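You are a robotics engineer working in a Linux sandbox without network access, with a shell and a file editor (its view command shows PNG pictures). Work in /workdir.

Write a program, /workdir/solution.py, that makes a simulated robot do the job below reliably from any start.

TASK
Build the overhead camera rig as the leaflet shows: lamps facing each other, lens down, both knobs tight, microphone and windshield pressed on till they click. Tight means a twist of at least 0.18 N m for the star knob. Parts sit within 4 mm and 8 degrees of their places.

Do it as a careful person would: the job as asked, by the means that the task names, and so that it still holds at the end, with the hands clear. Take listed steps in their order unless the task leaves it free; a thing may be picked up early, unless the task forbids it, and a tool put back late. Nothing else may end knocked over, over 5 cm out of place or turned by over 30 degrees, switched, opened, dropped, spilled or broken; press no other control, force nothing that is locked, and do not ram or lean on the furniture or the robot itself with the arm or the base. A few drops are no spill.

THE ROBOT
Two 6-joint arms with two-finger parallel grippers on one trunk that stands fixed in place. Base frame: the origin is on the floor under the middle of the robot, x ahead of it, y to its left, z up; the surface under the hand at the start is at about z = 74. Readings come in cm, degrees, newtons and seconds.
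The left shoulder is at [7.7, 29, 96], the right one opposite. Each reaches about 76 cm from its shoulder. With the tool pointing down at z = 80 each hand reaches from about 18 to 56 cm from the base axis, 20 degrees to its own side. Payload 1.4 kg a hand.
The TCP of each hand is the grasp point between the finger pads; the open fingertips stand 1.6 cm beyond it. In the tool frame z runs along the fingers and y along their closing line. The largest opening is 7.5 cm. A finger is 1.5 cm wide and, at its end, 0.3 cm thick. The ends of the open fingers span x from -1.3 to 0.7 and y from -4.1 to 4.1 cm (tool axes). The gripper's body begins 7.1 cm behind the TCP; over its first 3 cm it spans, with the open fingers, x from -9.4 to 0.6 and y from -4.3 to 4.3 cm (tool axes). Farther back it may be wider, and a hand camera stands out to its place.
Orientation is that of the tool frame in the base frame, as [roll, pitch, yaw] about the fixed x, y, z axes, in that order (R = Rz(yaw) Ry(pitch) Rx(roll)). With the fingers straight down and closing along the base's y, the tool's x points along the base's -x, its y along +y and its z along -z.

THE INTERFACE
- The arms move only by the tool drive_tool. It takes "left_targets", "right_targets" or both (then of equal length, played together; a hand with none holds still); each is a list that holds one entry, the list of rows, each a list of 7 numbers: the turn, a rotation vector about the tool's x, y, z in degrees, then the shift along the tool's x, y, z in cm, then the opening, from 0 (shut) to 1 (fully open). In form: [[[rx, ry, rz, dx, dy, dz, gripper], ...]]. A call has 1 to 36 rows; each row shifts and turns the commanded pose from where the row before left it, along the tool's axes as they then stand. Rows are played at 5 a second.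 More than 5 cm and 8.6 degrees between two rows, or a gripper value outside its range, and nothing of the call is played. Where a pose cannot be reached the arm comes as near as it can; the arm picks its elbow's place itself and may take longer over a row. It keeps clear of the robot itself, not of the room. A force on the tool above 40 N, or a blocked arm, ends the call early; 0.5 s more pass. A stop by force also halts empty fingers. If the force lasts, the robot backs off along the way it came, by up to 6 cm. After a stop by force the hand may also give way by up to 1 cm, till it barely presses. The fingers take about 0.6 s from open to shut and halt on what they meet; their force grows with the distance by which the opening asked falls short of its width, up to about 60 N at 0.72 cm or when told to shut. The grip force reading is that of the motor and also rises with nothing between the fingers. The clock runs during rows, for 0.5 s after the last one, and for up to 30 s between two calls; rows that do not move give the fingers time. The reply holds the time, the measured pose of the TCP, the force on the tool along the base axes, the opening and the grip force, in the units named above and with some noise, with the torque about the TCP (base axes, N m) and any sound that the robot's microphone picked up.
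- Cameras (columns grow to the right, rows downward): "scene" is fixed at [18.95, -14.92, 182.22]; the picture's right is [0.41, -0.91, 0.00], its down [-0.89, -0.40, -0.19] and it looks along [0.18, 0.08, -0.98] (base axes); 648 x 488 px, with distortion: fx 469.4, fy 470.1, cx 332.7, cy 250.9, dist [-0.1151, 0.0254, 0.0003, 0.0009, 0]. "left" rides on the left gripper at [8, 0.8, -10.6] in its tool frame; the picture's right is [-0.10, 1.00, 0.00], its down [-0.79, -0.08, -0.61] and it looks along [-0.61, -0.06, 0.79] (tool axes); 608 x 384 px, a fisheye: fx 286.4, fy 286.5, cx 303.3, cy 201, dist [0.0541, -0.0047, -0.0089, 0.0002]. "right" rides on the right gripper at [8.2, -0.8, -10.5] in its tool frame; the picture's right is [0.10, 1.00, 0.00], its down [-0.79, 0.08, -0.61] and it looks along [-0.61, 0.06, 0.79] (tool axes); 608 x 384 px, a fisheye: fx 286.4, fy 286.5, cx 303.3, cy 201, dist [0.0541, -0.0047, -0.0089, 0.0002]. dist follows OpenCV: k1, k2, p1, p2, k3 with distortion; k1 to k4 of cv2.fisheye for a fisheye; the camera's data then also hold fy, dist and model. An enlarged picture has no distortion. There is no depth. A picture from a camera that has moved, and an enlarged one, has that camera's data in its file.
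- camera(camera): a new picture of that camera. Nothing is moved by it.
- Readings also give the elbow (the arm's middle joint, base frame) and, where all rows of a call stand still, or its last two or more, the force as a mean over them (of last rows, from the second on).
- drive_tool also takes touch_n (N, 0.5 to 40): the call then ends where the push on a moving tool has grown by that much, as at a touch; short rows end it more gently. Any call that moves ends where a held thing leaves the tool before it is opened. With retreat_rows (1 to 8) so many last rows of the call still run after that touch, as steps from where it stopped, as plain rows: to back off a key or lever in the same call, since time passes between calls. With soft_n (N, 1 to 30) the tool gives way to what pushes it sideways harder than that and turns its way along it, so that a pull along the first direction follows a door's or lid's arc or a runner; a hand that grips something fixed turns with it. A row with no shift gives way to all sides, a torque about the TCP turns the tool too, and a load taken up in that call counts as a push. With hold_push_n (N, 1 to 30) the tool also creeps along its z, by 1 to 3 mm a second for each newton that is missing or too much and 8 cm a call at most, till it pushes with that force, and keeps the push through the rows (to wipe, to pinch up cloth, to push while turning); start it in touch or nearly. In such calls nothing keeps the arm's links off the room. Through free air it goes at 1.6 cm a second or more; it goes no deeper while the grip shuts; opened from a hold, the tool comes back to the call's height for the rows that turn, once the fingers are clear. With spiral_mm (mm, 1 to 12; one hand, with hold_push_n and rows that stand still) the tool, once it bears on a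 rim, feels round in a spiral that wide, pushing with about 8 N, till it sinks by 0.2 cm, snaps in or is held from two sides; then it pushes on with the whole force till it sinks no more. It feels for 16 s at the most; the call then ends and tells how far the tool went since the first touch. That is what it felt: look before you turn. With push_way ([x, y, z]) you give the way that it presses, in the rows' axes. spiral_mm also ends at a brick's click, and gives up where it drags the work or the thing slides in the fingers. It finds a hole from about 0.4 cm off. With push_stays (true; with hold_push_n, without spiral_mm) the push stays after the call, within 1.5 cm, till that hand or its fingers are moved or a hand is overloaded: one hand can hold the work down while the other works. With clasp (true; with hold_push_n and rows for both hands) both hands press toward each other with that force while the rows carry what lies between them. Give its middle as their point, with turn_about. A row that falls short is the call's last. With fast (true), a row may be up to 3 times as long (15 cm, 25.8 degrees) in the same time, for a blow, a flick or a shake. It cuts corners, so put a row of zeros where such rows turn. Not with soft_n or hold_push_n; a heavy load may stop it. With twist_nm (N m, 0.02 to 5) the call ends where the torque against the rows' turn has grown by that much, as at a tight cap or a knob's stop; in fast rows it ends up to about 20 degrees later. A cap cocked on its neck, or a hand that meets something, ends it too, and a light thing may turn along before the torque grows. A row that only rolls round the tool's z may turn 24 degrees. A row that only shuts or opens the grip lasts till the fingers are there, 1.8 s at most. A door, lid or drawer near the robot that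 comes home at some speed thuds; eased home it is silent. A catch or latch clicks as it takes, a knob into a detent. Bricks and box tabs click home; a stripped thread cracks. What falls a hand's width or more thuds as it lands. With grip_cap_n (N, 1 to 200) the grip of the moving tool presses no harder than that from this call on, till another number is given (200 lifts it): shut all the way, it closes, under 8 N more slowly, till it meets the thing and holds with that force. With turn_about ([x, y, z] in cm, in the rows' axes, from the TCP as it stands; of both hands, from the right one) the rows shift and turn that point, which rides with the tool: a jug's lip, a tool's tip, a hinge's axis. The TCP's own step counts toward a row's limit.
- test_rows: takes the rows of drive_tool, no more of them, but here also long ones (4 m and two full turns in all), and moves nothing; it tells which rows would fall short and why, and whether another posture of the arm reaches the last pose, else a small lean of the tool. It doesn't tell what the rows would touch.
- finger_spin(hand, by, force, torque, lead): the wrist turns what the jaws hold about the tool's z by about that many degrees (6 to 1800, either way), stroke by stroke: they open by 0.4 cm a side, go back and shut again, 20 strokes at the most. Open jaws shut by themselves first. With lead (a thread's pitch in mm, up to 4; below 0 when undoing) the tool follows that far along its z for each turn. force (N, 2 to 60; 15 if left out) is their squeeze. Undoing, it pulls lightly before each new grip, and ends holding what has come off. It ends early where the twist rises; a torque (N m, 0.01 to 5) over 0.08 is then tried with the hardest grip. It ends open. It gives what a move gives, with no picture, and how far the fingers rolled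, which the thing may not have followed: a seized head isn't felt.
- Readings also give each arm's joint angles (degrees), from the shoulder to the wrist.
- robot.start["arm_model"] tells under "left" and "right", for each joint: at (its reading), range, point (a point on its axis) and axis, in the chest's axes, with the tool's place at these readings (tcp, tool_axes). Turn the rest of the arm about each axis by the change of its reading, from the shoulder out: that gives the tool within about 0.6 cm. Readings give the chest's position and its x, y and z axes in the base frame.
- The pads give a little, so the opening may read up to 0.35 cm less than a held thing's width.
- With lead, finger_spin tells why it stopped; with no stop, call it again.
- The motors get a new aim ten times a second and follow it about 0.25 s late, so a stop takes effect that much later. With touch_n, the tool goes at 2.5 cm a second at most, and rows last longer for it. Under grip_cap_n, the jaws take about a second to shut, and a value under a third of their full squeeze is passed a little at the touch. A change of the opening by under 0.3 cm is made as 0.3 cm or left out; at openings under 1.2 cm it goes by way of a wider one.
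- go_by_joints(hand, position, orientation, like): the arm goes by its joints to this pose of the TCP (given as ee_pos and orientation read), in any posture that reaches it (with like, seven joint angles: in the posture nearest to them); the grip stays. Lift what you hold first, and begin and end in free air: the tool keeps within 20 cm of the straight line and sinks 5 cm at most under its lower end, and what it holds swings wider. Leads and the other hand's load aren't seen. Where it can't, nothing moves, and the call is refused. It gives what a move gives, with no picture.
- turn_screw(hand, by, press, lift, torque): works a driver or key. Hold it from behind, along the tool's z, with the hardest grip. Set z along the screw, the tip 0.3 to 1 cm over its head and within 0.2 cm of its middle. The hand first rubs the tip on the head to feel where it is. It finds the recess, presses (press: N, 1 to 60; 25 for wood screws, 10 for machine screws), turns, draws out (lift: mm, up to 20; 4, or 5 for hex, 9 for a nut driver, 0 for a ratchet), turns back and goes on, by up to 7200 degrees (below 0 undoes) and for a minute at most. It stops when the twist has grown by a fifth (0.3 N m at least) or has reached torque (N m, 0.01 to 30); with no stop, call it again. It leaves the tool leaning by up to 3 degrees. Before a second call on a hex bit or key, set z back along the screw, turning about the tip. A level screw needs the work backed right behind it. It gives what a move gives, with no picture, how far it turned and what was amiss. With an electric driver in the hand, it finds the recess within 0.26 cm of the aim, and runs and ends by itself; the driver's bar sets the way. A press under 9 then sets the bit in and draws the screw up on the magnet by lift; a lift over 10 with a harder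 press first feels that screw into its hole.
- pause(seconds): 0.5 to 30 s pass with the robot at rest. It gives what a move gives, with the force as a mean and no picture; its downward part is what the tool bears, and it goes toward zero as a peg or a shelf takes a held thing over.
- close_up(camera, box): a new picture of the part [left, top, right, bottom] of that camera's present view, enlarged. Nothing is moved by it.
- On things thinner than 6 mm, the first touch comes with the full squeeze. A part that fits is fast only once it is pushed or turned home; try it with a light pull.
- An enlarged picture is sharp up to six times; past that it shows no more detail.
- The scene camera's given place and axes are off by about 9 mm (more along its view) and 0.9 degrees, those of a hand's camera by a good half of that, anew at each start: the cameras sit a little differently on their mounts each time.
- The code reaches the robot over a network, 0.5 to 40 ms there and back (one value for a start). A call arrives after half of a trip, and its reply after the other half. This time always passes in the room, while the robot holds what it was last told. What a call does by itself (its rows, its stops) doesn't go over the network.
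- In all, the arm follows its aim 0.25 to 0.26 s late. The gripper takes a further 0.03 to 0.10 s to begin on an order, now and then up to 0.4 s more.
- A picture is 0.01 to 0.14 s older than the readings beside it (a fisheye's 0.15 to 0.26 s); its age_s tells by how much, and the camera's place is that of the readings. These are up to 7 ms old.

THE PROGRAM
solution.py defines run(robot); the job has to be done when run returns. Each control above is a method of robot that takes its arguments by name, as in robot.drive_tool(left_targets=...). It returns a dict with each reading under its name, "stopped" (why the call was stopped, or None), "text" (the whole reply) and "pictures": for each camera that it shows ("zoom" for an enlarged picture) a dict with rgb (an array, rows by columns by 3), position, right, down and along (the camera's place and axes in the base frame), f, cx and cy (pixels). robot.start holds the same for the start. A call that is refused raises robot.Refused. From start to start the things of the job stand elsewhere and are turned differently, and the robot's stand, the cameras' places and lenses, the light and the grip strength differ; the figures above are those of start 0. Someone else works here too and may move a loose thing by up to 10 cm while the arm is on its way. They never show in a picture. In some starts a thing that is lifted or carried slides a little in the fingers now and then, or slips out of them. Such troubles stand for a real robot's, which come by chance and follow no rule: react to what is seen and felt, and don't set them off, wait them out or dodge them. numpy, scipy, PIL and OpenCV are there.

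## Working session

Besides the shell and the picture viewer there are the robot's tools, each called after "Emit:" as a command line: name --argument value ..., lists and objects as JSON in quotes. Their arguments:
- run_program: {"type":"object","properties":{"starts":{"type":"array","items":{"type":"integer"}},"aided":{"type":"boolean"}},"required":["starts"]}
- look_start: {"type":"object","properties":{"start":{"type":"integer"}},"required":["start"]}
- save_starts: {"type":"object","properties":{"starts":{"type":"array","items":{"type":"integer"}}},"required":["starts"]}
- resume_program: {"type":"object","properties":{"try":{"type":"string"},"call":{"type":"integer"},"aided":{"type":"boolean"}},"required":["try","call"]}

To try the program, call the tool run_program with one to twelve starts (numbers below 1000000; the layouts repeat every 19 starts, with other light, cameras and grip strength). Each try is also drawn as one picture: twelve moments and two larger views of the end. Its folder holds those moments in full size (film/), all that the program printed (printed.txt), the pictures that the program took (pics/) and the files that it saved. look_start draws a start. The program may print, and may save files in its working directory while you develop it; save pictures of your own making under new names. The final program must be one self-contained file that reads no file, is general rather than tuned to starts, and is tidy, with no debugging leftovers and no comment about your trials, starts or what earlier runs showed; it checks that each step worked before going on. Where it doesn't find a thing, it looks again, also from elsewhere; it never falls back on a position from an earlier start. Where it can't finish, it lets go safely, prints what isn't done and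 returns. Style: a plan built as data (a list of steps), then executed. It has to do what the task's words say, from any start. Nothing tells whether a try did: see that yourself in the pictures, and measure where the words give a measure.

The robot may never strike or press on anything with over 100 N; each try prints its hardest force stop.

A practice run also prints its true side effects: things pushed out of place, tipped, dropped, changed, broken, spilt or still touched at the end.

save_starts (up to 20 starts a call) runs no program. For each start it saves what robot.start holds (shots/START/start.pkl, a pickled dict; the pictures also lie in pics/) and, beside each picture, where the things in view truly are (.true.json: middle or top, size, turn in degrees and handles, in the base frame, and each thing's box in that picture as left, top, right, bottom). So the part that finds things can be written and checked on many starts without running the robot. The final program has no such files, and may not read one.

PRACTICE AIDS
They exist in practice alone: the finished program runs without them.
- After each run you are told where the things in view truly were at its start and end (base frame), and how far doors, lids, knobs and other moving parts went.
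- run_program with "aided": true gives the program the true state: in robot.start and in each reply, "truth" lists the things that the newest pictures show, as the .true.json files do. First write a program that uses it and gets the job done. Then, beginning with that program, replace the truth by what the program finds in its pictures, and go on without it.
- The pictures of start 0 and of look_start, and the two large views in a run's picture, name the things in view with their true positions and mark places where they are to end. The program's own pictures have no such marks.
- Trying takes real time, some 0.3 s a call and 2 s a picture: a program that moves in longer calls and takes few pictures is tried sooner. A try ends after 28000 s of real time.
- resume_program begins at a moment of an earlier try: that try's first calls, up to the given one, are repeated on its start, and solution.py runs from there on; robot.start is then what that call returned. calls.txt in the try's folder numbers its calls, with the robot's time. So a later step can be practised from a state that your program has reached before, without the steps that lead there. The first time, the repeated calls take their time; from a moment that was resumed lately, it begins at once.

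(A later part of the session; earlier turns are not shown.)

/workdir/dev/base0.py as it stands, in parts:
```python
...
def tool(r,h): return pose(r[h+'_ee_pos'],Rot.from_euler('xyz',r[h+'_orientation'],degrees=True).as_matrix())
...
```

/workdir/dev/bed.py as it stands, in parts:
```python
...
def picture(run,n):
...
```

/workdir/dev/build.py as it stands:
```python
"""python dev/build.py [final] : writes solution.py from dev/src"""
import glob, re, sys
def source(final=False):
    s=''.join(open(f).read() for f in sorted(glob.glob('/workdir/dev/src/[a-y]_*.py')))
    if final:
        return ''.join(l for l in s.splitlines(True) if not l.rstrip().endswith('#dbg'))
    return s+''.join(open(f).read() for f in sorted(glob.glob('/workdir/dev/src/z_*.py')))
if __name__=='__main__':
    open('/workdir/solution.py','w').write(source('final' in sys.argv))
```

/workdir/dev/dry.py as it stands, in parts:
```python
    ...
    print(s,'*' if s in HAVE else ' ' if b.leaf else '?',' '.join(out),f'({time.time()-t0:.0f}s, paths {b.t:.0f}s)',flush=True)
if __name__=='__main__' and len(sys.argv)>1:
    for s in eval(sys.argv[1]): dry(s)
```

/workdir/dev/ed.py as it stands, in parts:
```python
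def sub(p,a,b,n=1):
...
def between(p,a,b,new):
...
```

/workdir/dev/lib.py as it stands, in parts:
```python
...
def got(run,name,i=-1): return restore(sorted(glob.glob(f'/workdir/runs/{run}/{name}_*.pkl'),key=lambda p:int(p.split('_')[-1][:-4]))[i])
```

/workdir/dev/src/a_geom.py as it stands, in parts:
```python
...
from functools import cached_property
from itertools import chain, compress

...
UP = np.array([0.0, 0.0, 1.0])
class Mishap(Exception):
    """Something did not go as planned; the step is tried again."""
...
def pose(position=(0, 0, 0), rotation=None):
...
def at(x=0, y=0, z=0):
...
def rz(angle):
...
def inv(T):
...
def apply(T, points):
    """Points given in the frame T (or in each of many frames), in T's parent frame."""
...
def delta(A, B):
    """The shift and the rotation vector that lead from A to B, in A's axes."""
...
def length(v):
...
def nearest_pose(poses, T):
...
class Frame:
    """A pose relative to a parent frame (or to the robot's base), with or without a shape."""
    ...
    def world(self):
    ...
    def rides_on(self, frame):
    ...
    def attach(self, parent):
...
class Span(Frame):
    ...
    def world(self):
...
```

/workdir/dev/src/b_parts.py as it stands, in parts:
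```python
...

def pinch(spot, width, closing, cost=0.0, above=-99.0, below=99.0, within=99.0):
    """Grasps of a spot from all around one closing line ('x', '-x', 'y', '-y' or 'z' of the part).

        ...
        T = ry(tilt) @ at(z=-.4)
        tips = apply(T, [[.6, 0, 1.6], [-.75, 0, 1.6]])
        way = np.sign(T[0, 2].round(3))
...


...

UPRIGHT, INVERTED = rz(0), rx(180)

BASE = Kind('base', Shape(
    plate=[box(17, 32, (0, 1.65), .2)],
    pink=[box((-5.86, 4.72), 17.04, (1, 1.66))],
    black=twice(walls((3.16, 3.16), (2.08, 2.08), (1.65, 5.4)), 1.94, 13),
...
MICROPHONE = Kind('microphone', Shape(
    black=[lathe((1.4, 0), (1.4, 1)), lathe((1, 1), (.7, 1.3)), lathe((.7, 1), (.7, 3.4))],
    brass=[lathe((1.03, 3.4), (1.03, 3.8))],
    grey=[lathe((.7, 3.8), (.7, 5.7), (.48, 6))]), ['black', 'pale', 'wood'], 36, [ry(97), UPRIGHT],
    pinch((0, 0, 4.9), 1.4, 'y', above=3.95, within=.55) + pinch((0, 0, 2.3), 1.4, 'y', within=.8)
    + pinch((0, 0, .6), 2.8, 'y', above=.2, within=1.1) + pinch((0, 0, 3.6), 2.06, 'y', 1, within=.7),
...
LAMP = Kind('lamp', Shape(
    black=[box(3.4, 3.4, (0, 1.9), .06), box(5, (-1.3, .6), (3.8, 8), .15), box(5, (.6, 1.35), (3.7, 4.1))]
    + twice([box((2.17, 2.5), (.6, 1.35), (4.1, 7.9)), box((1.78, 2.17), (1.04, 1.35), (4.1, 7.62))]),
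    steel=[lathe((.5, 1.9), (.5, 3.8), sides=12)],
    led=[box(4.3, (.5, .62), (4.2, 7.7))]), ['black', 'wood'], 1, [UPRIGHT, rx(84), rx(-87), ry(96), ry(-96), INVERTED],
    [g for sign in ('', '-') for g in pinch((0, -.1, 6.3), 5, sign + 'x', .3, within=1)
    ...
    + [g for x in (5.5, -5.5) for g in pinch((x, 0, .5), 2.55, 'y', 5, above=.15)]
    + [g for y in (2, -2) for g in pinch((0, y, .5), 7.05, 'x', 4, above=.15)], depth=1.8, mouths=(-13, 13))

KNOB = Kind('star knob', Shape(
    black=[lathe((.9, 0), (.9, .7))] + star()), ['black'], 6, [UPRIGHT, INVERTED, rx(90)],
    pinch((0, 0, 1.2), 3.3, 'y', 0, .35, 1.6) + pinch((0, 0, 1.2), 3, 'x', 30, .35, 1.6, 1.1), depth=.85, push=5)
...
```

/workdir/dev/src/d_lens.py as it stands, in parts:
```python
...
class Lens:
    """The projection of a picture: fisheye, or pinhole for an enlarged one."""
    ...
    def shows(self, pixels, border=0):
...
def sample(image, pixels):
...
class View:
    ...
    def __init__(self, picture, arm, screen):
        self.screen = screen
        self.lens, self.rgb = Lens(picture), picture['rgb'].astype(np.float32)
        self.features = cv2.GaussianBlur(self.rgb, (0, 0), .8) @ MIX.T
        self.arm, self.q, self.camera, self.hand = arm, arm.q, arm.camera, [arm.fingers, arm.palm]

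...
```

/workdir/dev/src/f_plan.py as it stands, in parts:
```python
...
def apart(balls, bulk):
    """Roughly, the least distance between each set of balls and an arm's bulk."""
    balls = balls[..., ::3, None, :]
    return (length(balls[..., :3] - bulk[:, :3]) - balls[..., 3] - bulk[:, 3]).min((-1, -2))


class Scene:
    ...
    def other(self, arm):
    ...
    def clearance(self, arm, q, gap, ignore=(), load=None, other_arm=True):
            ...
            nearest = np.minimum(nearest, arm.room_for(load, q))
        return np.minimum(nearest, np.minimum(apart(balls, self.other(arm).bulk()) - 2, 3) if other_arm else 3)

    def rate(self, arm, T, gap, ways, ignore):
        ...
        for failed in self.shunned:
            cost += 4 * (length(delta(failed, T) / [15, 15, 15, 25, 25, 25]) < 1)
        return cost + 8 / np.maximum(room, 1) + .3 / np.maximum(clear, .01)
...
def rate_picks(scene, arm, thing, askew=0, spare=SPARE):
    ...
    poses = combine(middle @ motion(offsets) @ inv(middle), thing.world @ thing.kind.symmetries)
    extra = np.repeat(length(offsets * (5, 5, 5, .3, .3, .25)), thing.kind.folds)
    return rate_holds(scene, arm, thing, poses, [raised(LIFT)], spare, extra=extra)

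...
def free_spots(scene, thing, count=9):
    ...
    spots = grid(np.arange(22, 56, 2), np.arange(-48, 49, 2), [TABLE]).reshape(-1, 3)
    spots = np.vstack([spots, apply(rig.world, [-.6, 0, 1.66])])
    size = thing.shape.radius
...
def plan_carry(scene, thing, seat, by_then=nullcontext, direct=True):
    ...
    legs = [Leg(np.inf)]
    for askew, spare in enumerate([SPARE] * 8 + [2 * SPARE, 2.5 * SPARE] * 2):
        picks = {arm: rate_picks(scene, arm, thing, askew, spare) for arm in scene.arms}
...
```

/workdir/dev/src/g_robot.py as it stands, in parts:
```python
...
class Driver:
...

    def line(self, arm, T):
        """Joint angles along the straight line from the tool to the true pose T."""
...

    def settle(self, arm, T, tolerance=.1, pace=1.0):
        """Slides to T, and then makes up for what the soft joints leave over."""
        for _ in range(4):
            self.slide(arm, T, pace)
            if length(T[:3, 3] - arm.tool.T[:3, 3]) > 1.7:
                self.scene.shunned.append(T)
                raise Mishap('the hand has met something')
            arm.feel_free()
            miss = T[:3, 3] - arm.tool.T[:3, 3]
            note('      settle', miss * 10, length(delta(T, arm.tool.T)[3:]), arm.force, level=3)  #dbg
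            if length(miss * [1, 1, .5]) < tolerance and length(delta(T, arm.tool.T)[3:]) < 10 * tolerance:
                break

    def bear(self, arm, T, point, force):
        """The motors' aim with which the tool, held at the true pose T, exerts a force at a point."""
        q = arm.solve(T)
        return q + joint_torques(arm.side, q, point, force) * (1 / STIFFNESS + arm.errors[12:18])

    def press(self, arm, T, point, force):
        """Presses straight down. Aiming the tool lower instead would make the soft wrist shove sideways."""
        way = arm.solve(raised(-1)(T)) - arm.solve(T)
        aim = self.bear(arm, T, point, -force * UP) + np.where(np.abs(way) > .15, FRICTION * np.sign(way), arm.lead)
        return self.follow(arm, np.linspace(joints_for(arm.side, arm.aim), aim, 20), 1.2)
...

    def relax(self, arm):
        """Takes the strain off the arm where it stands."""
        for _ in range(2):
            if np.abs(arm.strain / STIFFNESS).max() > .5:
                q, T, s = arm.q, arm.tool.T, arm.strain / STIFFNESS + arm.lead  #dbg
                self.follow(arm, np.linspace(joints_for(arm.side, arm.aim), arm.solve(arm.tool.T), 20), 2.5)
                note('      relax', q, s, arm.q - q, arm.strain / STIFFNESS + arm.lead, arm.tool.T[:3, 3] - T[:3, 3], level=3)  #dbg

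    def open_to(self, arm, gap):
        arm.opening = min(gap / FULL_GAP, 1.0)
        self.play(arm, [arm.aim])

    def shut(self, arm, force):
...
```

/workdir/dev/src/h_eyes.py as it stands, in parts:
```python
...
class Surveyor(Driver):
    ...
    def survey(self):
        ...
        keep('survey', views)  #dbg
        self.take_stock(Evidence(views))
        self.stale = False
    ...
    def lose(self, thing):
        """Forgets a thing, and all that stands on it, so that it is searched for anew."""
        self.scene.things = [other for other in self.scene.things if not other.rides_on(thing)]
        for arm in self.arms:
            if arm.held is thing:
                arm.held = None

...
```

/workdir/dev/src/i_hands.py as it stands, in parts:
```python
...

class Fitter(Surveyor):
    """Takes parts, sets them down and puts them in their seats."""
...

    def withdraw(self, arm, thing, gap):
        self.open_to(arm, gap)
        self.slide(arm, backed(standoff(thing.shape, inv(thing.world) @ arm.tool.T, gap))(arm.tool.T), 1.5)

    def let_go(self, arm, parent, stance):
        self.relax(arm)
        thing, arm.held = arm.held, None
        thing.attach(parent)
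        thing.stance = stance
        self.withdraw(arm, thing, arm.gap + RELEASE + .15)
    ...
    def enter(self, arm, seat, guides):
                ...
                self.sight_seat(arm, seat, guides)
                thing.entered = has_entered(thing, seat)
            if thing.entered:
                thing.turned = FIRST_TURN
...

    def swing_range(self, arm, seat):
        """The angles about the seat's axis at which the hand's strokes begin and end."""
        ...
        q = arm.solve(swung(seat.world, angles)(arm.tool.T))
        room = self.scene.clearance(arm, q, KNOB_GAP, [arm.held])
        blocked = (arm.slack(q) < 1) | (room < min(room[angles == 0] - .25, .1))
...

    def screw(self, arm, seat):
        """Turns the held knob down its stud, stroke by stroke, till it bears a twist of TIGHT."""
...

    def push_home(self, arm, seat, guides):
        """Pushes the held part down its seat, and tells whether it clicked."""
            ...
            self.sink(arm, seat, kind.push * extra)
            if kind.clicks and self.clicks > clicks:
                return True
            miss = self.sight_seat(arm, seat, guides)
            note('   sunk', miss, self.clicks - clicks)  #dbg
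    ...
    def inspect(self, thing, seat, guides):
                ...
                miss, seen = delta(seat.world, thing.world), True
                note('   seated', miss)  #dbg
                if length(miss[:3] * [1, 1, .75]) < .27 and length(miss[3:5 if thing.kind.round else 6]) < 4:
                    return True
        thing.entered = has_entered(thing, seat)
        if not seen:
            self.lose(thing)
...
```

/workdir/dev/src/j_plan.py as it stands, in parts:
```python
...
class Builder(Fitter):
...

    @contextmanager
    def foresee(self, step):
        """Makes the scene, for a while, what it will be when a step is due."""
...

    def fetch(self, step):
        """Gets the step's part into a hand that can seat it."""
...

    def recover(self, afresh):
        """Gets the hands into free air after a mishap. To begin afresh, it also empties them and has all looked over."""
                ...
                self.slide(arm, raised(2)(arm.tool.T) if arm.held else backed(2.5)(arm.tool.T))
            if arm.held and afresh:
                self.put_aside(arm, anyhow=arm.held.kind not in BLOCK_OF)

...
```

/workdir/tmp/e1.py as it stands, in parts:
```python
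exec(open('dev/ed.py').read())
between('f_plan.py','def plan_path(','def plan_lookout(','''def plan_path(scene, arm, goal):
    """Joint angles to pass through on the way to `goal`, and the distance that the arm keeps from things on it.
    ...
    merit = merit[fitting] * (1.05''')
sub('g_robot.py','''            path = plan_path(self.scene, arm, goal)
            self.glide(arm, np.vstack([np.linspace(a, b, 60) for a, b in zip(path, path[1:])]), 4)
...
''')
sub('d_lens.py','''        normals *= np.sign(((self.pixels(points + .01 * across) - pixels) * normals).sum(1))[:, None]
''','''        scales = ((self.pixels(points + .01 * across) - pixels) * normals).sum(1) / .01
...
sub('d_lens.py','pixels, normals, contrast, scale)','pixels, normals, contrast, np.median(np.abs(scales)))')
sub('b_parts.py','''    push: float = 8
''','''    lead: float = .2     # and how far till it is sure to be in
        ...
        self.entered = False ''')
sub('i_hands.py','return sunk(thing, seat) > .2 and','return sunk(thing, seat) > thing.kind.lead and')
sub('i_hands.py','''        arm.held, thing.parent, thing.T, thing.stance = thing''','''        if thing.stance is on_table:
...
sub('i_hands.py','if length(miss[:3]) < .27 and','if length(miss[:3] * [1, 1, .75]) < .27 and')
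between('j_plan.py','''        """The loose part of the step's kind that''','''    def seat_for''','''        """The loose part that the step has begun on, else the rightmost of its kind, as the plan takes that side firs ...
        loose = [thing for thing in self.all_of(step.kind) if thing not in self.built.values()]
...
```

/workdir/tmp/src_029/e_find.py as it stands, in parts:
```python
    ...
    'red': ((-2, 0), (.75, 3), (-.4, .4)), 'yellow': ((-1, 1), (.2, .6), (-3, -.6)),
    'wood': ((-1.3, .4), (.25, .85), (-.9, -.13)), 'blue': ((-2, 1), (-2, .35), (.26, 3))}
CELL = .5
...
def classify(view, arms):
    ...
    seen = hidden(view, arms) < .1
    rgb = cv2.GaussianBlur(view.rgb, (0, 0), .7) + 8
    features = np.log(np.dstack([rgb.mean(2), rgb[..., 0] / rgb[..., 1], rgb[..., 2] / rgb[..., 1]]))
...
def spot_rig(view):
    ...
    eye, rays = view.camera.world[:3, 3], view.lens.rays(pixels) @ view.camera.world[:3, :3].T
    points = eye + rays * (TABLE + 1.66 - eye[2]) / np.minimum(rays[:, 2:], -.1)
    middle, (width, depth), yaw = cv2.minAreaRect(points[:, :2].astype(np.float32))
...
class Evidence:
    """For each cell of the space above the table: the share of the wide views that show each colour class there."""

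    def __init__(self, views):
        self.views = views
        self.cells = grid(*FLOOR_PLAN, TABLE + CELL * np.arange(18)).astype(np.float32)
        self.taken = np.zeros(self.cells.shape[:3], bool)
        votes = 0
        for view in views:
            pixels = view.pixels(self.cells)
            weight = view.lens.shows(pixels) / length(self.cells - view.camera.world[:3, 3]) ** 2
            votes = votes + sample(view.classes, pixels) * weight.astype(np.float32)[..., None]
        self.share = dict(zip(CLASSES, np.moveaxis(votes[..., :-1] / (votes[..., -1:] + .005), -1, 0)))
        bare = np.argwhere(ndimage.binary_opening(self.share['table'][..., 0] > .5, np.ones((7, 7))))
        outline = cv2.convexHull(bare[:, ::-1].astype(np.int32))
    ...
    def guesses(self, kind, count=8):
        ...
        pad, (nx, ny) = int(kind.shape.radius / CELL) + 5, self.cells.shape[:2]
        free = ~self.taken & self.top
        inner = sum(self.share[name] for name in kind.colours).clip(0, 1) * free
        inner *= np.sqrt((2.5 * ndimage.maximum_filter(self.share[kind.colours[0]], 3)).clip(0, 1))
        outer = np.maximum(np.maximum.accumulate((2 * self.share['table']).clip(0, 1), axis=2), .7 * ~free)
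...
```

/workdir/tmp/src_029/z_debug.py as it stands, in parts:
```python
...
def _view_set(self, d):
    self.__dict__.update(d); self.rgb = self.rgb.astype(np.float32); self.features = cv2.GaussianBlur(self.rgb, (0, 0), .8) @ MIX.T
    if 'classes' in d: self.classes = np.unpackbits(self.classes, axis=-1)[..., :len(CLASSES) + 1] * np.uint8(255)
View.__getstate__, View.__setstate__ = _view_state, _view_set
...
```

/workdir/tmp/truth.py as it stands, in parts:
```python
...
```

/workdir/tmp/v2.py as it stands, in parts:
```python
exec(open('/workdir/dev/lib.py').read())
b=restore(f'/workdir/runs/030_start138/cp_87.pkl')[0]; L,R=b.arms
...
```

```bash
cd /workdir && export OMP_NUM_THREADS=1 && cp -r dev/src tmp/src_030 && python - <<'E'
exec(open('dev/ed.py').read())
# memory
sub('d_lens.py',"""        self.lens, self.rgb = Lens(picture), picture['rgb'].astype(np.float32)
        self.features = cv2.GaussianBlur(self.rgb, (0, 0), .8) @ MIX.T""","""        self.lens, self.rgb = Lens(picture), picture['rgb']
        self.features = cv2.GaussianBlur(np.float32(self.rgb), (0, 0), .8) @ MIX.T""")
sub('e_find.py',"cv2.GaussianBlur(view.rgb, (0, 0), .7)","cv2.GaussianBlur(np.float32(view.rgb), (0, 0), .7)")
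sub('z_debug.py',"self.rgb = self.rgb.astype(np.float32); self.features = cv2.GaussianBlur(self.rgb,","self.features = cv2.GaussianBlur(np.float32(self.rgb),")
sub('e_find.py',"""        votes = 0
        for view in views:
            pixels = view.pixels(self.cells)
            weight = view.lens.shows(pixels) / length(self.cells - view.camera.world[:3, 3]) ** 2
            votes = votes + sample(view.classes, pixels) * weight.astype(np.float32)[..., None]
""","""        votes = np.zeros((*self.taken.shape, len(CLASSES) + 1), np.float32)
        for view, (cells, tally) in product(views, zip(self.cells, votes)):
            pixels = view.pixels(cells)
            weight = view.lens.shows(pixels) / length(cells - view.camera.world[:3, 3]) ** 2
            tally += sample(view.classes, pixels) * np.float32(weight)[..., None]
""")
sub('a_geom.py',"import chain, compress","import chain, compress, product")
# arms apart
sub('f_plan.py',"""    balls = balls[..., ::3, None, :]
""","""    radii = balls[..., 3].reshape(-1, balls.shape[-2]).max(0, initial=0)
    balls = balls[..., (radii > 1.5) | (np.arange(len(radii)) % 5 == 0), :][..., None, :]
""")
sub('f_plan.py',"self.other(arm).bulk()) - 2, 3)","self.other(arm).bulk()) - 2.5, 3)")
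sub('f_plan.py',"cost += 4 * (length(delta(failed","cost += 6 * (length(delta(failed")
sub('g_robot.py',"""    def line(self, arm, T):""","""    def make_room(self, arm):
        \"\"\"Moves the arm a little away from the other one, if they are close.\"\"\"
        q = arm.q + np.vstack([np.zeros(6), np.random.default_rng(0).normal(size=(400, 6))]) * 2 / SWEEP
        room = [self.scene.clearance(arm, each, arm.gap, load=arm.held, other_arm=False) for each in (q, (q + arm.q) / 2)]
        distance = apart(arm.balls(q, arm.gap, arm.held), self.scene.other(arm).bulk())
        gain = (distance - distance[0]) * (np.min(room, 0) > MARGIN) * (arm.slack(q) > 3)
        if distance[0] < 7 and gain.max() > 1:
            self.glide(arm, np.linspace(arm.q, q[gain.argmax()], 20), 2.5)

    def line(self, arm, T):""")
between('g_robot.py',"    def settle(","    def bear(",'''    def settle(self, arm, T, tolerance=.1, pace=1.0):
        """Slides to T, and makes up for what the soft joints leave over. On something just short of T, it comes to rest."""
        overrun = 0
        for _ in range(4):
            start = arm.tool.T[:3, 3]
            self.slide(arm, T, pace)
            arm.feel_free()
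            miss = T[:3, 3] - arm.tool.T[:3, 3]
            overrun += miss
            note('      settle', miss * 10, length(delta(T, arm.tool.T)[3:]), arm.force, level=3)  #dbg
            if length(miss * [1, 1, .5]) < tolerance and length(delta(T, arm.tool.T)[3:]) < 10 * tolerance:
                return
            if length(miss) > np.clip(3 * length(arm.tool.T[:3, 3] - start), .4, 1.7):
                self.slide(arm, pose(-overrun) @ arm.tool.T)
                arm.feel_free()
                note('      blocked', (T[:3, 3] - arm.tool.T[:3, 3]) * 10, arm.force)  #dbg
                break
        if length(miss) > .85:
            self.scene.shunned.append(T)
            raise Mishap('the hand has met something')

''')
between('g_robot.py',"    def relax(","    def open_to(",'''    def relax(self, arm):
        """Takes the strain off the arm where it stands. If the arm just goes along, it had none."""
        for _ in range(2):
            ahead = arm.strain / STIFFNESS
            if np.abs(ahead).max() > .5:
                q, T, s = arm.q, arm.tool.T, arm.strain / STIFFNESS + arm.lead  #dbg
                self.follow(arm, np.linspace(joints_for(arm.side, arm.aim), arm.solve(arm.tool.T), 20), 2.5)
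                note('      relax', q, s, arm.q - q, arm.strain / STIFFNESS + arm.lead, arm.tool.T[:3, 3] - T[:3, 3], level=3)  #dbg
                if arm.strain / STIFFNESS @ ahead > .7 * ahead @ ahead:
                    arm.feel_free()

''')
# release
between('i_hands.py',"    def withdraw(","    def let_go(",'''    def withdraw(self, arm, thing, gap):
        """Opens the fingers to a gap, or wider where there is room, and backs away from a thing."""
        way, gaps = self.line(arm, backed(APPROACH)(arm.tool.T)), np.minimum(gap + np.array([1.4, .7, 0]), FULL_GAP)
        room = np.array([self.scene.clearance(arm, way, each, [thing], other_arm=False).min() for each in gaps])
        gap = gaps[np.argmax(room > min(.3, room[-1] - .1))]
        self.open_to(arm, gap)
        self.slide(arm, backed(standoff(thing.shape, inv(thing.world) @ arm.tool.T, gap))(arm.tool.T), 1.5)

''')
# knob
sub('b_parts.py',"""def pinch(spot,""","""FINGERTIP = np.array([[.6, 0, 1.6], [-.75, 0, 1.6]])     # its corners, in the tool's frame


def pinch(spot,""")
sub('b_parts.py',"apply(T, [[.6, 0, 1.6], [-.75, 0, 1.6]])","apply(T, FINGERTIP)")
sub('b_parts.py',"7.05, 'x', 4, above","7.05, 'x', 11, above")
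sub('i_hands.py',"""class Fitter(Surveyor):""",'''def centred(hold):
    """A like hold of a knob, with its axis through the middle of the pads and the fingertips well above its foot."""
    hold = pose(-apply(hold, [-.2, 0, .85])) @ hold
    return raised(.6 - apply(hold, FINGERTIP)[:, 2].min())(hold)


class Fitter(Surveyor):''')
sub('i_hands.py',"def swing_range(self, arm, seat):","def swing_range(self, arm, knob, seat):")
sub('i_hands.py',"KNOB_GAP, [arm.held])","KNOB_GAP, [knob])")
between('i_hands.py',"    def screw(","    def push_home(",'''    def screw(self, arm, seat, post):
        """Turns the held knob down its stud, stroke by stroke, till it bears a twist of TIGHT, and lets it go.

        A twist that comes sooner than the thread's end counts only if it comes again after fresh grips."""
        self.travel(self.scene.other(arm), PARK)
        knob, arm.held = arm.held, None
        yaw = delta(seat.world, knob.world)[5]
        hold, yaw = rz(yaw) @ inv(knob.T), yaw + knob.turned
        knob.attach(post)
        knob.stance, (begin, end) = in_seat, self.swing_range(arm, knob, seat)
        angle, resists, stops = 0, False, []

        def on_stud(angles):
            return seat.world @ at(z=THREAD * max(1 - knob.turned / FULL_TURN, 0)) @ rz(angles)

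        def swing(to, force, **options):
            """Gives the angle that the hand has got to."""
            poses = on_stud(np.linspace(angle, to, int(abs(to - angle) / 7) + 2)[1:]) @ hold
            self.rub(arm, poses, seat.world[:3, 3], -force * UP, **options)
            return to + delta(seat.world @ rz(to), arm.tool.T @ inv(hold))[5]

        for _ in range(120):
            if angle < end + NUDGE or knob.turned in stops:
                self.relax(arm)
                self.open_to(arm, KNOB_GAP)
                hold = centred(hold)
                angle, resists = swing(begin - 15 * (len(stops) % 3), 0), False
                self.settle(arm, on_stud(angle) @ hold, .2)
                self.shut(arm, 20)
            if resists:
                self.shut(arm, 60)
            if arm.gap < 2.3:
                raise Mishap('the fingers have slipped off the knob')
            was, angle = angle, swing(angle - NUDGE, 1) if resists else swing(end, 3, twist_nm=.3)
            knob.turned += was - angle
            knob.T = inv(post.world) @ on_stud(yaw - knob.turned)
            note('     nudge' if resists else '     stroke', knob.turned, delta(seat.world, arm.tool.T @ inv(hold)), arm.torque, arm.gap, level=2)  #dbg
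            if resists and arm.torque[2] > TIGHT and arm.gap > 2.3:
                stops.append(knob.turned)
                if knob.turned > .95 * FULL_TURN or sum(knob.turned - stop < LOBE for stop in stops) > 2:
                    self.relax(arm)
                    return self.withdraw(arm, knob, KNOB_GAP)
            resists = not resists or arm.torque[2] > TIGHT / 2
            if knob.turned > 1.7 * FULL_TURN:
                knob.entered = False
                break
        raise Mishap('the knob does not get tight')

''')
sub('i_hands.py',"""                note('   seated', miss)  #dbg
""","""                note('   seated', miss)  #dbg
                thing.entered = has_entered(thing, seat)
""")
sub('i_hands.py',"""        thing.entered = has_entered(thing, seat)
        if not seen:""","""        if not seen:""")
sub('j_plan.py',"""    @contextmanager
""",'''    def guides_for(self, step):
        """What the step's part is lined up with, beginning with what will carry it."""
        names = ('base',) * (len(step.on) - 1) + step.on + step.guides
        return [self.built.get(name, self.rig) for name in names]

    @contextmanager
''') if 0 else None
between('j_plan.py',"    def fetch(","    def recover(",'''    def look_in_seat(self, step, thing):
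        """Looks whether a part that was lost over its seat has fallen in."""
        place, guides = self.seat_for(step), self.guides_for(step)
        if length((thing.world - place.world)[:2, 3]) < 3:
            thing.T = nearest_pose(seat_poses(step.kind, place.world), thing.world)
            seat = Frame(inv(place.world) @ thing.T, place)
            thing.attach(self.carrier_for(step))
            thing.stance = in_seat
            self.scene.things.append(thing)
            self.inspect(thing, seat, guides)

    def fetch(self, step):
        """Gets the step's part into a hand that can seat it."""
        if step in self.begun and self.begun[step] not in self.scene.things:
            self.look_in_seat(step, self.begun[step])
        for _ in range(4):
            if self.stale or self.part_for(step) is None:
                self.survey()
            thing = self.part_for(step)
            if thing is None:
                raise Mishap(f'the {step.name} is not found')
            if arm := next((arm for arm in self.arms if arm.held is thing), None) or self.take(thing, step):
                return arm
        raise Mishap(f'no hold is found for the {step.name}')

    def install(self, step):
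        arm, kind = self.fetch(step), step.kind
        thing, place, guides = arm.held, self.seat_for(step), self.guides_for(step)
        poses = seat_poses(kind, place.world)
        if thing.entered:
            chosen = nearest_pose(poses, thing.world)
        else:
            chosen = self.best_pose(arm, poses, seat_ways(kind, place.world), short=kind.depth / 2)
            self.reach(arm, raised(kind.depth + 2.5)(chosen) @ inv(thing.T))
        seat = Frame(inv(place.world) @ chosen, place)
        self.watch_seat(arm, seat)
        self.sight_seat(arm, seat, guides, anew=True)
        checkpoint(self, arm, seat, guides)  #dbg
        if not thing.entered:
            self.enter(arm, seat, guides)
        if kind is KNOB:
            self.screw(arm, seat, self.carrier_for(step))
        else:
            clicked = self.push_home(arm, seat, guides)
            self.let_go(arm, self.carrier_for(step), in_seat)
            if not (clicked or self.inspect(thing, seat, guides)):
                raise Mishap(f'the {step.name} does not sit right')
        thing.stance, self.built[step.name] = in_place, thing

''')
sub('j_plan.py',"""    @contextmanager
""",'''    def carrier_for(self, step):
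        return self.built.get(step.on[0], self.rig) if len(step.on) == 1 else self.rig

    def guides_for(self, step):
        return [self.built.get(name, self.rig) for name in step.on + step.guides]

    @contextmanager
''')
sub('i_hands.py',"""            if kind.clicks and self.clicks > clicks:
""","""            if kind.clicks and self.clicks > clicks:
                thing.T = inv(arm.tool.T) @ seat.world @ rz(delta(seat.world, thing.world)[5])
""")
sub('j_plan.py',"""            if arm.held and afresh:
""","""            self.make_room(arm)
            if arm.held and afresh:
""")
sub('h_eyes.py',"""not other.rides_on(thing)]
        for arm in self.arms:""","""not other.rides_on(thing)]
        self.stale = True
        thing.attach(None)
        for arm in self.arms:""")
sub('f_plan.py',"enumerate([SPARE] * 8 + [2 * SPARE, 2.5 * SPARE] * 2)","enumerate(SPARE * np.array([1, 1, .5, 1, 1, .5, 1, 1, 2, 2.5, 2, 2.5]))")
sub('f_plan.py',"thing.kind.folds)\n    return rate_holds","thing.kind.folds) + 2 * (spare < SPARE)\n    return rate_holds")
E
python dev/build.py final; python dev/lint.py | grep -v "unused local"; python dev/build.py; timeout 500 python tmp/v1.py | sed -n '1,4p;$p'; ls runs/0{28,29,30}*/survey_[0-9][0-9][0-9]*.pkl | sed 's/runs.//; s/.pkl//; s/survey_//' | tr '\n' ' '
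```

```text
attrs never read set()
attrs never set {'PRIOR', 'STRAY', 'USUAL'}
lines 2340 >120: 16 >130: 1
start 85 MB 86 0.0
views 198 MB 199 0.2
rig 237 MB 208 0.6
ev 285 MB 262 2.6
furnish 307 MB 255 21.9
029_start117/1013 029_start117/1045 029_start117/977 029_start120/167 029_start121/369 029_start122/1111 029_start123/156 029_start123/338 029_start123/372 029_start123/414 029_start123/450 029_start123/490 029_start123/534 029_start123/578 029_start123/620 029_start124/1057 029_start124/1095 029_start124/1129 029_start128/1018 029_start128/1086 029_start128/1184 029_start128/1252 029_start128/961 029_start131/917 030_start116/469 030_start123/446 030_start127/1034 030_start127/1078 030_start127/858 030_start127/902 030_start127/946 030_start127/990 030_start132/112 030_start132/661 030_start132/726 030_start133/1019 030_start133/1061 030_start133/1101 030_start133/1141 030_start133/1185 030_start133/939 030_start133/981 030_start138/124 030_start138/177 030_start138/232 ls: cannot access 'runs/028*/survey_[0-9][0-9][0-9]*.pkl': No such file or directory
```

```bash
cd /workdir && export OMP_NUM_THREADS=1 && cat > tmp/v5.py <<'E'
exec(open('/workdir/dev/lib.py').read())
DEBUG['level']=0
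def load(tag):
    run,n=tag.split('/'); n=int(n)
    views=restore(f'/workdir/runs/{run}/survey_{n}.pkl')
    cps=sorted(int(p.split('_')[-1][:-4]) for p in glob.glob(f'/workdir/runs/{run}/cp_*.pkl'))
    b=restore(f'/workdir/runs/{run}/cp_{[c for c in cps if c<=n][-1]}.pkl')[0]
    return b,views
if __name__=='__main__':
  for tag in '030_start123/446 030_start116/469 030_start132/661 029_start121/369 029_start131/917 030_start133/939'.split():
    b,views=load(tag); F={'plate':[],'black':[],'pink':[]}
    for view in views:
        rgb = cv2.GaussianBlur(np.float32(view.rgb), (0, 0), .7) + 8
        f = np.log(np.dstack([rgb.mean(2), rgb[..., 0] / rgb[..., 1], rgb[..., 2] / rgb[..., 1]]))
        f-=np.median(f[view.classes[...,0]>0],0)
        px=np.argwhere(view.classes[::3,::3,-1]>0)*3
        C=view.camera.world; d,n,m,i=cast(b.scene.things,C[:3,3],view.lens.rays(px[:,::-1])@C[:3,:3].T)
        for k in F: s=px[(i>=0)&(m==MATERIALS.index(k))&((n[:,2]>.9)|(k!='plate'))]; F[k].append(f[s[:,0],s[:,1]])
    print(tag)
    for k in F: print('  ',k,*np.percentile(np.vstack(F[k]),[10,25,50,75,90],axis=0).T)
E
python tmp/v5.py
```

```text
030_start123/446
   plate [-0.89 -0.67 -0.53 -0.36 -0.28] [0.17 0.2  0.21 0.22 0.28] [0.08 0.13 0.14 0.15 0.15]
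   black [-1.88 -1.56 -1.03 -0.55  0.03] [0.05 0.15 0.21 0.25 0.48] [0.01 0.03 0.1  0.14 0.15]
   pink [-0.11  0.02  0.08  0.2   0.24] [0.53 0.58 0.61 0.65 0.65] [0.01 0.01 0.02 0.03 0.05]
030_start116/469
   plate [-0.87 -0.72 -0.57 -0.44 -0.31] [0.17 0.2  0.2  0.21 0.28] [0.09 0.13 0.14 0.14 0.15]
   black [-1.92 -1.67 -1.41 -1.01 -0.75] [0.06 0.13 0.2  0.25 0.34] [0.01 0.04 0.1  0.12 0.14]
   pink [-0.12 -0.05  0.03  0.18  0.22] [0.58 0.6  0.62 0.63 0.65] [0.01 0.01 0.02 0.03 0.03]
030_start132/661
   plate [-0.96 -0.76 -0.58 -0.4  -0.3 ] [0.17 0.19 0.2  0.22 0.29] [0.09 0.12 0.14 0.15 0.16]
   black [-1.98 -1.72 -1.45 -1.04 -0.79] [0.06 0.12 0.19 0.24 0.32] [-0.02  0.03  0.08  0.13  0.15]
   pink [-0.07  0.    0.1   0.18  0.22] [0.56 0.59 0.61 0.63 0.64] [0.   0.01 0.02 0.03 0.04]
029_start121/369
   plate [-0.87 -0.71 -0.57 -0.39 -0.25] [0.18 0.19 0.2  0.22 0.24] [0.1  0.13 0.14 0.15 0.16]
   black [-1.94 -1.67 -1.4  -0.99 -0.71] [0.07 0.14 0.2  0.24 0.31] [0.01 0.05 0.1  0.13 0.15]
   pink [-0.04  0.02  0.08  0.23  0.27] [0.58 0.59 0.61 0.63 0.65] [0.01 0.02 0.02 0.03 0.04]
029_start131/917
   plate [-0.9  -0.72 -0.53 -0.34 -0.26] [0.18 0.19 0.2  0.21 0.27] [0.09 0.13 0.14 0.15 0.16]
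   black [-2.01 -1.73 -1.43 -1.03 -0.76] [0.07 0.14 0.2  0.24 0.33] [-0.    0.04  0.09  0.13  0.15]
   pink [-0.06  0.02  0.15  0.23  0.27] [0.56 0.59 0.61 0.63 0.64] [0.   0.01 0.03 0.03 0.04]
030_start133/939
   plate [-0.95 -0.75 -0.59 -0.41 -0.3 ] [0.17 0.2  0.2  0.21 0.28] [0.09 0.13 0.14 0.15 0.15]
   black [-1.9  -1.67 -1.42 -1.06 -0.79] [0.08 0.14 0.21 0.24 0.31] [0.01 0.05 0.09 0.13 0.14]
   pink [-0.21 -0.11  0.    0.1   0.19] [0.58 0.6  0.62 0.65 0.67] [0.   0.01 0.02 0.03 0.04]
```

```bash
cd /workdir && export OMP_NUM_THREADS=1 && python - <<'E'
exec(open('dev/ed.py').read())
sub('e_find.py',"(-2, .35), (.26, 3))}","(-2, .35), (.26, 3)),\n    'plate': ((-1, -.15), (.15, .27), (.08, .19))}")
sub('e_find.py','''    """For each cell of the space above the table: the share of the wide views that show each colour class there."""

    def __init__(self, views):''','''    """For each cell of the space above the table: the share of the wide views that show each colour class there.

    The rig's base counts as a raised part of the table."""

    def __init__(self, views, rig):''')
sub('e_find.py',"""        self.taken = np.zeros(self.cells.shape[:3], bool)
""","""        self.on_rig = rig.shape.distance(apply(inv(rig.world), self.cells[:, :, 1])) < 0
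        self.cells[self.on_rig] += MAT * UP
        self.taken = np.zeros(self.cells.shape[:3], bool)
""")
sub('e_find.py',"""        bare = np.argwhere(""","""        plate = self.on_rig[..., None] * self.share['plate']
        self.share['table'] += self.on_rig[..., None] * self.share['pink'] + plate
        self.share.update({name: (self.share[name] - plate).clip(0) for name in ('black', 'pale')})
        bare = np.argwhere(""")
sub('e_find.py',"""        free = ~self.taken & self.top
""","""        free = ~self.taken & self.top
        free[self.on_rig, :2] = free[self.on_rig, 2:3]
""")
sub('e_find.py',"(TABLE + 1.66 - eye[2])","(TABLE + MAT - eye[2])")
sub('f_plan.py',"[-.6, 0, 1.66]","[-.6, 0, MAT]")
sub('b_parts.py',"17.04, (1, 1.66))]","17.04, (1, MAT))]")
sub('b_parts.py',"UPRIGHT, INVERTED = rz(0), rx(180)\n","UPRIGHT, INVERTED = rz(0), rx(180)\nMAT = 1.66      # the height of the mat on the rig's base\n")
sub('h_eyes.py',"Evidence(views)","Evidence(views, self.rig)")
sub('z_debug.py',"[..., :len(CLASSES) + 1] * np.uint8(255)","[..., :len(CLASSES) + 1] * np.uint8(255)")
E
cat > tmp/v6.py <<'E'
__name__='x'; exec(open('/workdir/tmp/v5.py').read().replace("exec(open('/workdir/dev/lib.py').read())","__name__='__main__'; exec(open('/workdir/dev/lib.py').read()); __name__='x'")); __name__='__main__'
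def reclass(views):
    global hidden
    for v in views:
        if v.classes[...,-1].any(): continue
        seen=v.classes[...,8]>0; hidden=lambda v,a:1.-seen; v.classes=classify(v,[])
for tag in sys.argv[1:]:
    b,views=load(tag); reclass(views); t0=time.time()
    gone=[t for n,t in b.built.items() if t.kind in (LAMP,MICROPHONE)]
    for t in gone:
        for o in b.scene.things:
            if o.parent is t: o.attach(b.rig)
        b.lose(t)
    b.take_stock(Evidence(views,b.rig))
    print(tag,[(t.kind.name,round(min([length(o.middle-t.middle) for o in b.all_of(t.kind)],default=-1),1).__float__()) for t in gone],len(b.scene.things),round(time.time()-t0),flush=True)
E
(timeout 550 python tmp/v6.py 030_start123/446 030_start116/469 029_start120/167 > tmp/d1.txt 2>&1 &) ; timeout 500 python tmp/v6.py 030_start132/661 029_start121/369 029_start123/338 029_start131/917; cat tmp/d1.txt
```

```text
030_start132/661 [('microphone', 17.7), ('lamp', 0.1), ('lamp', 0.1)] 16 49
029_start121/369 [('microphone', 58.5), ('lamp', 0.2), ('lamp', 0.1)] 16 26
029_start123/338 [('microphone', 30.6), ('lamp', 0.1)] 16 34
029_start131/917 [('microphone', 14.8), ('lamp', 1.0), ('lamp', 0.1)] 16 44
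030_start123/446 [('microphone', -1.0), ('lamp', 0.1), ('lamp', 23.6)] 15 69
030_start116/469 [('microphone', 88.6), ('lamp', 1.0), ('lamp', 0.1)] 16 65
029_start120/167 [('microphone', 0.1)] 16 5
```

```bash
cd /workdir && export OMP_NUM_THREADS=1 && cat > dev/firsts.py <<'E'
"""Replays first surveys and compares with the truth."""
exec(open('/workdir/dev/lib.py').read()); DEBUG['level']=0
for run in sys.argv[1:]:
    run=run.split('/')[-1]
    try: views=got(run,'survey',0); b=got(run,'cp',0)[0]
    except IndexError: continue
    for v in views:
        if not v.classes[...,-1].any(): seen=v.classes[...,8]>0; hidden=lambda v,a:1.-seen; v.classes=classify(v,[])
    old=b.scene.things; b.scene.things=[b.rig]; t0=time.time(); b.take_stock(Evidence(views,b.rig))
    bad=[(t.kind.name,t.middle.round(),d) for t in b.scene.things if (d:=min(round(float(length(o.middle-t.middle)+angle_between(o.world[:3,2],t.world[:3,2])/30),1) for o in old if o.kind is t.kind))>1]
    print(run,len(b.scene.things),bad,round(time.time()-t0),flush=True)
E
(timeout 550 python dev/firsts.py runs/029* > tmp/d1.txt 2>&1 &) ; timeout 500 python dev/firsts.py runs/030*; sleep 20; cat tmp/d1.txt
```

```text
030_start116 16 [] 19
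030_start117 16 [] 22
030_start122 16 [] 14
030_start123 16 [] 22
030_start124 16 [] 19
030_start127 16 [] 21
030_start128 16 [] 18
030_start132 16 [] 10
030_start133 16 [] 18
030_start138 16 [] 22
030_start150 16 [] 15
029_start114 16 [] 13
029_start115 16 [] 12
029_start117 16 [] 20
029_start118 16 [] 24
029_start120 16 [] 17
029_start121 16 [] 24
029_start122 16 [] 19
029_start123 16 [] 25
029_start124 16 [] 21
029_start126 16 [] 24
029_start128 16 [] 15
```

```bash
cd /workdir && python dev/build.py && rm -rf runs/00* runs/01*
```

```text
(no output)
```

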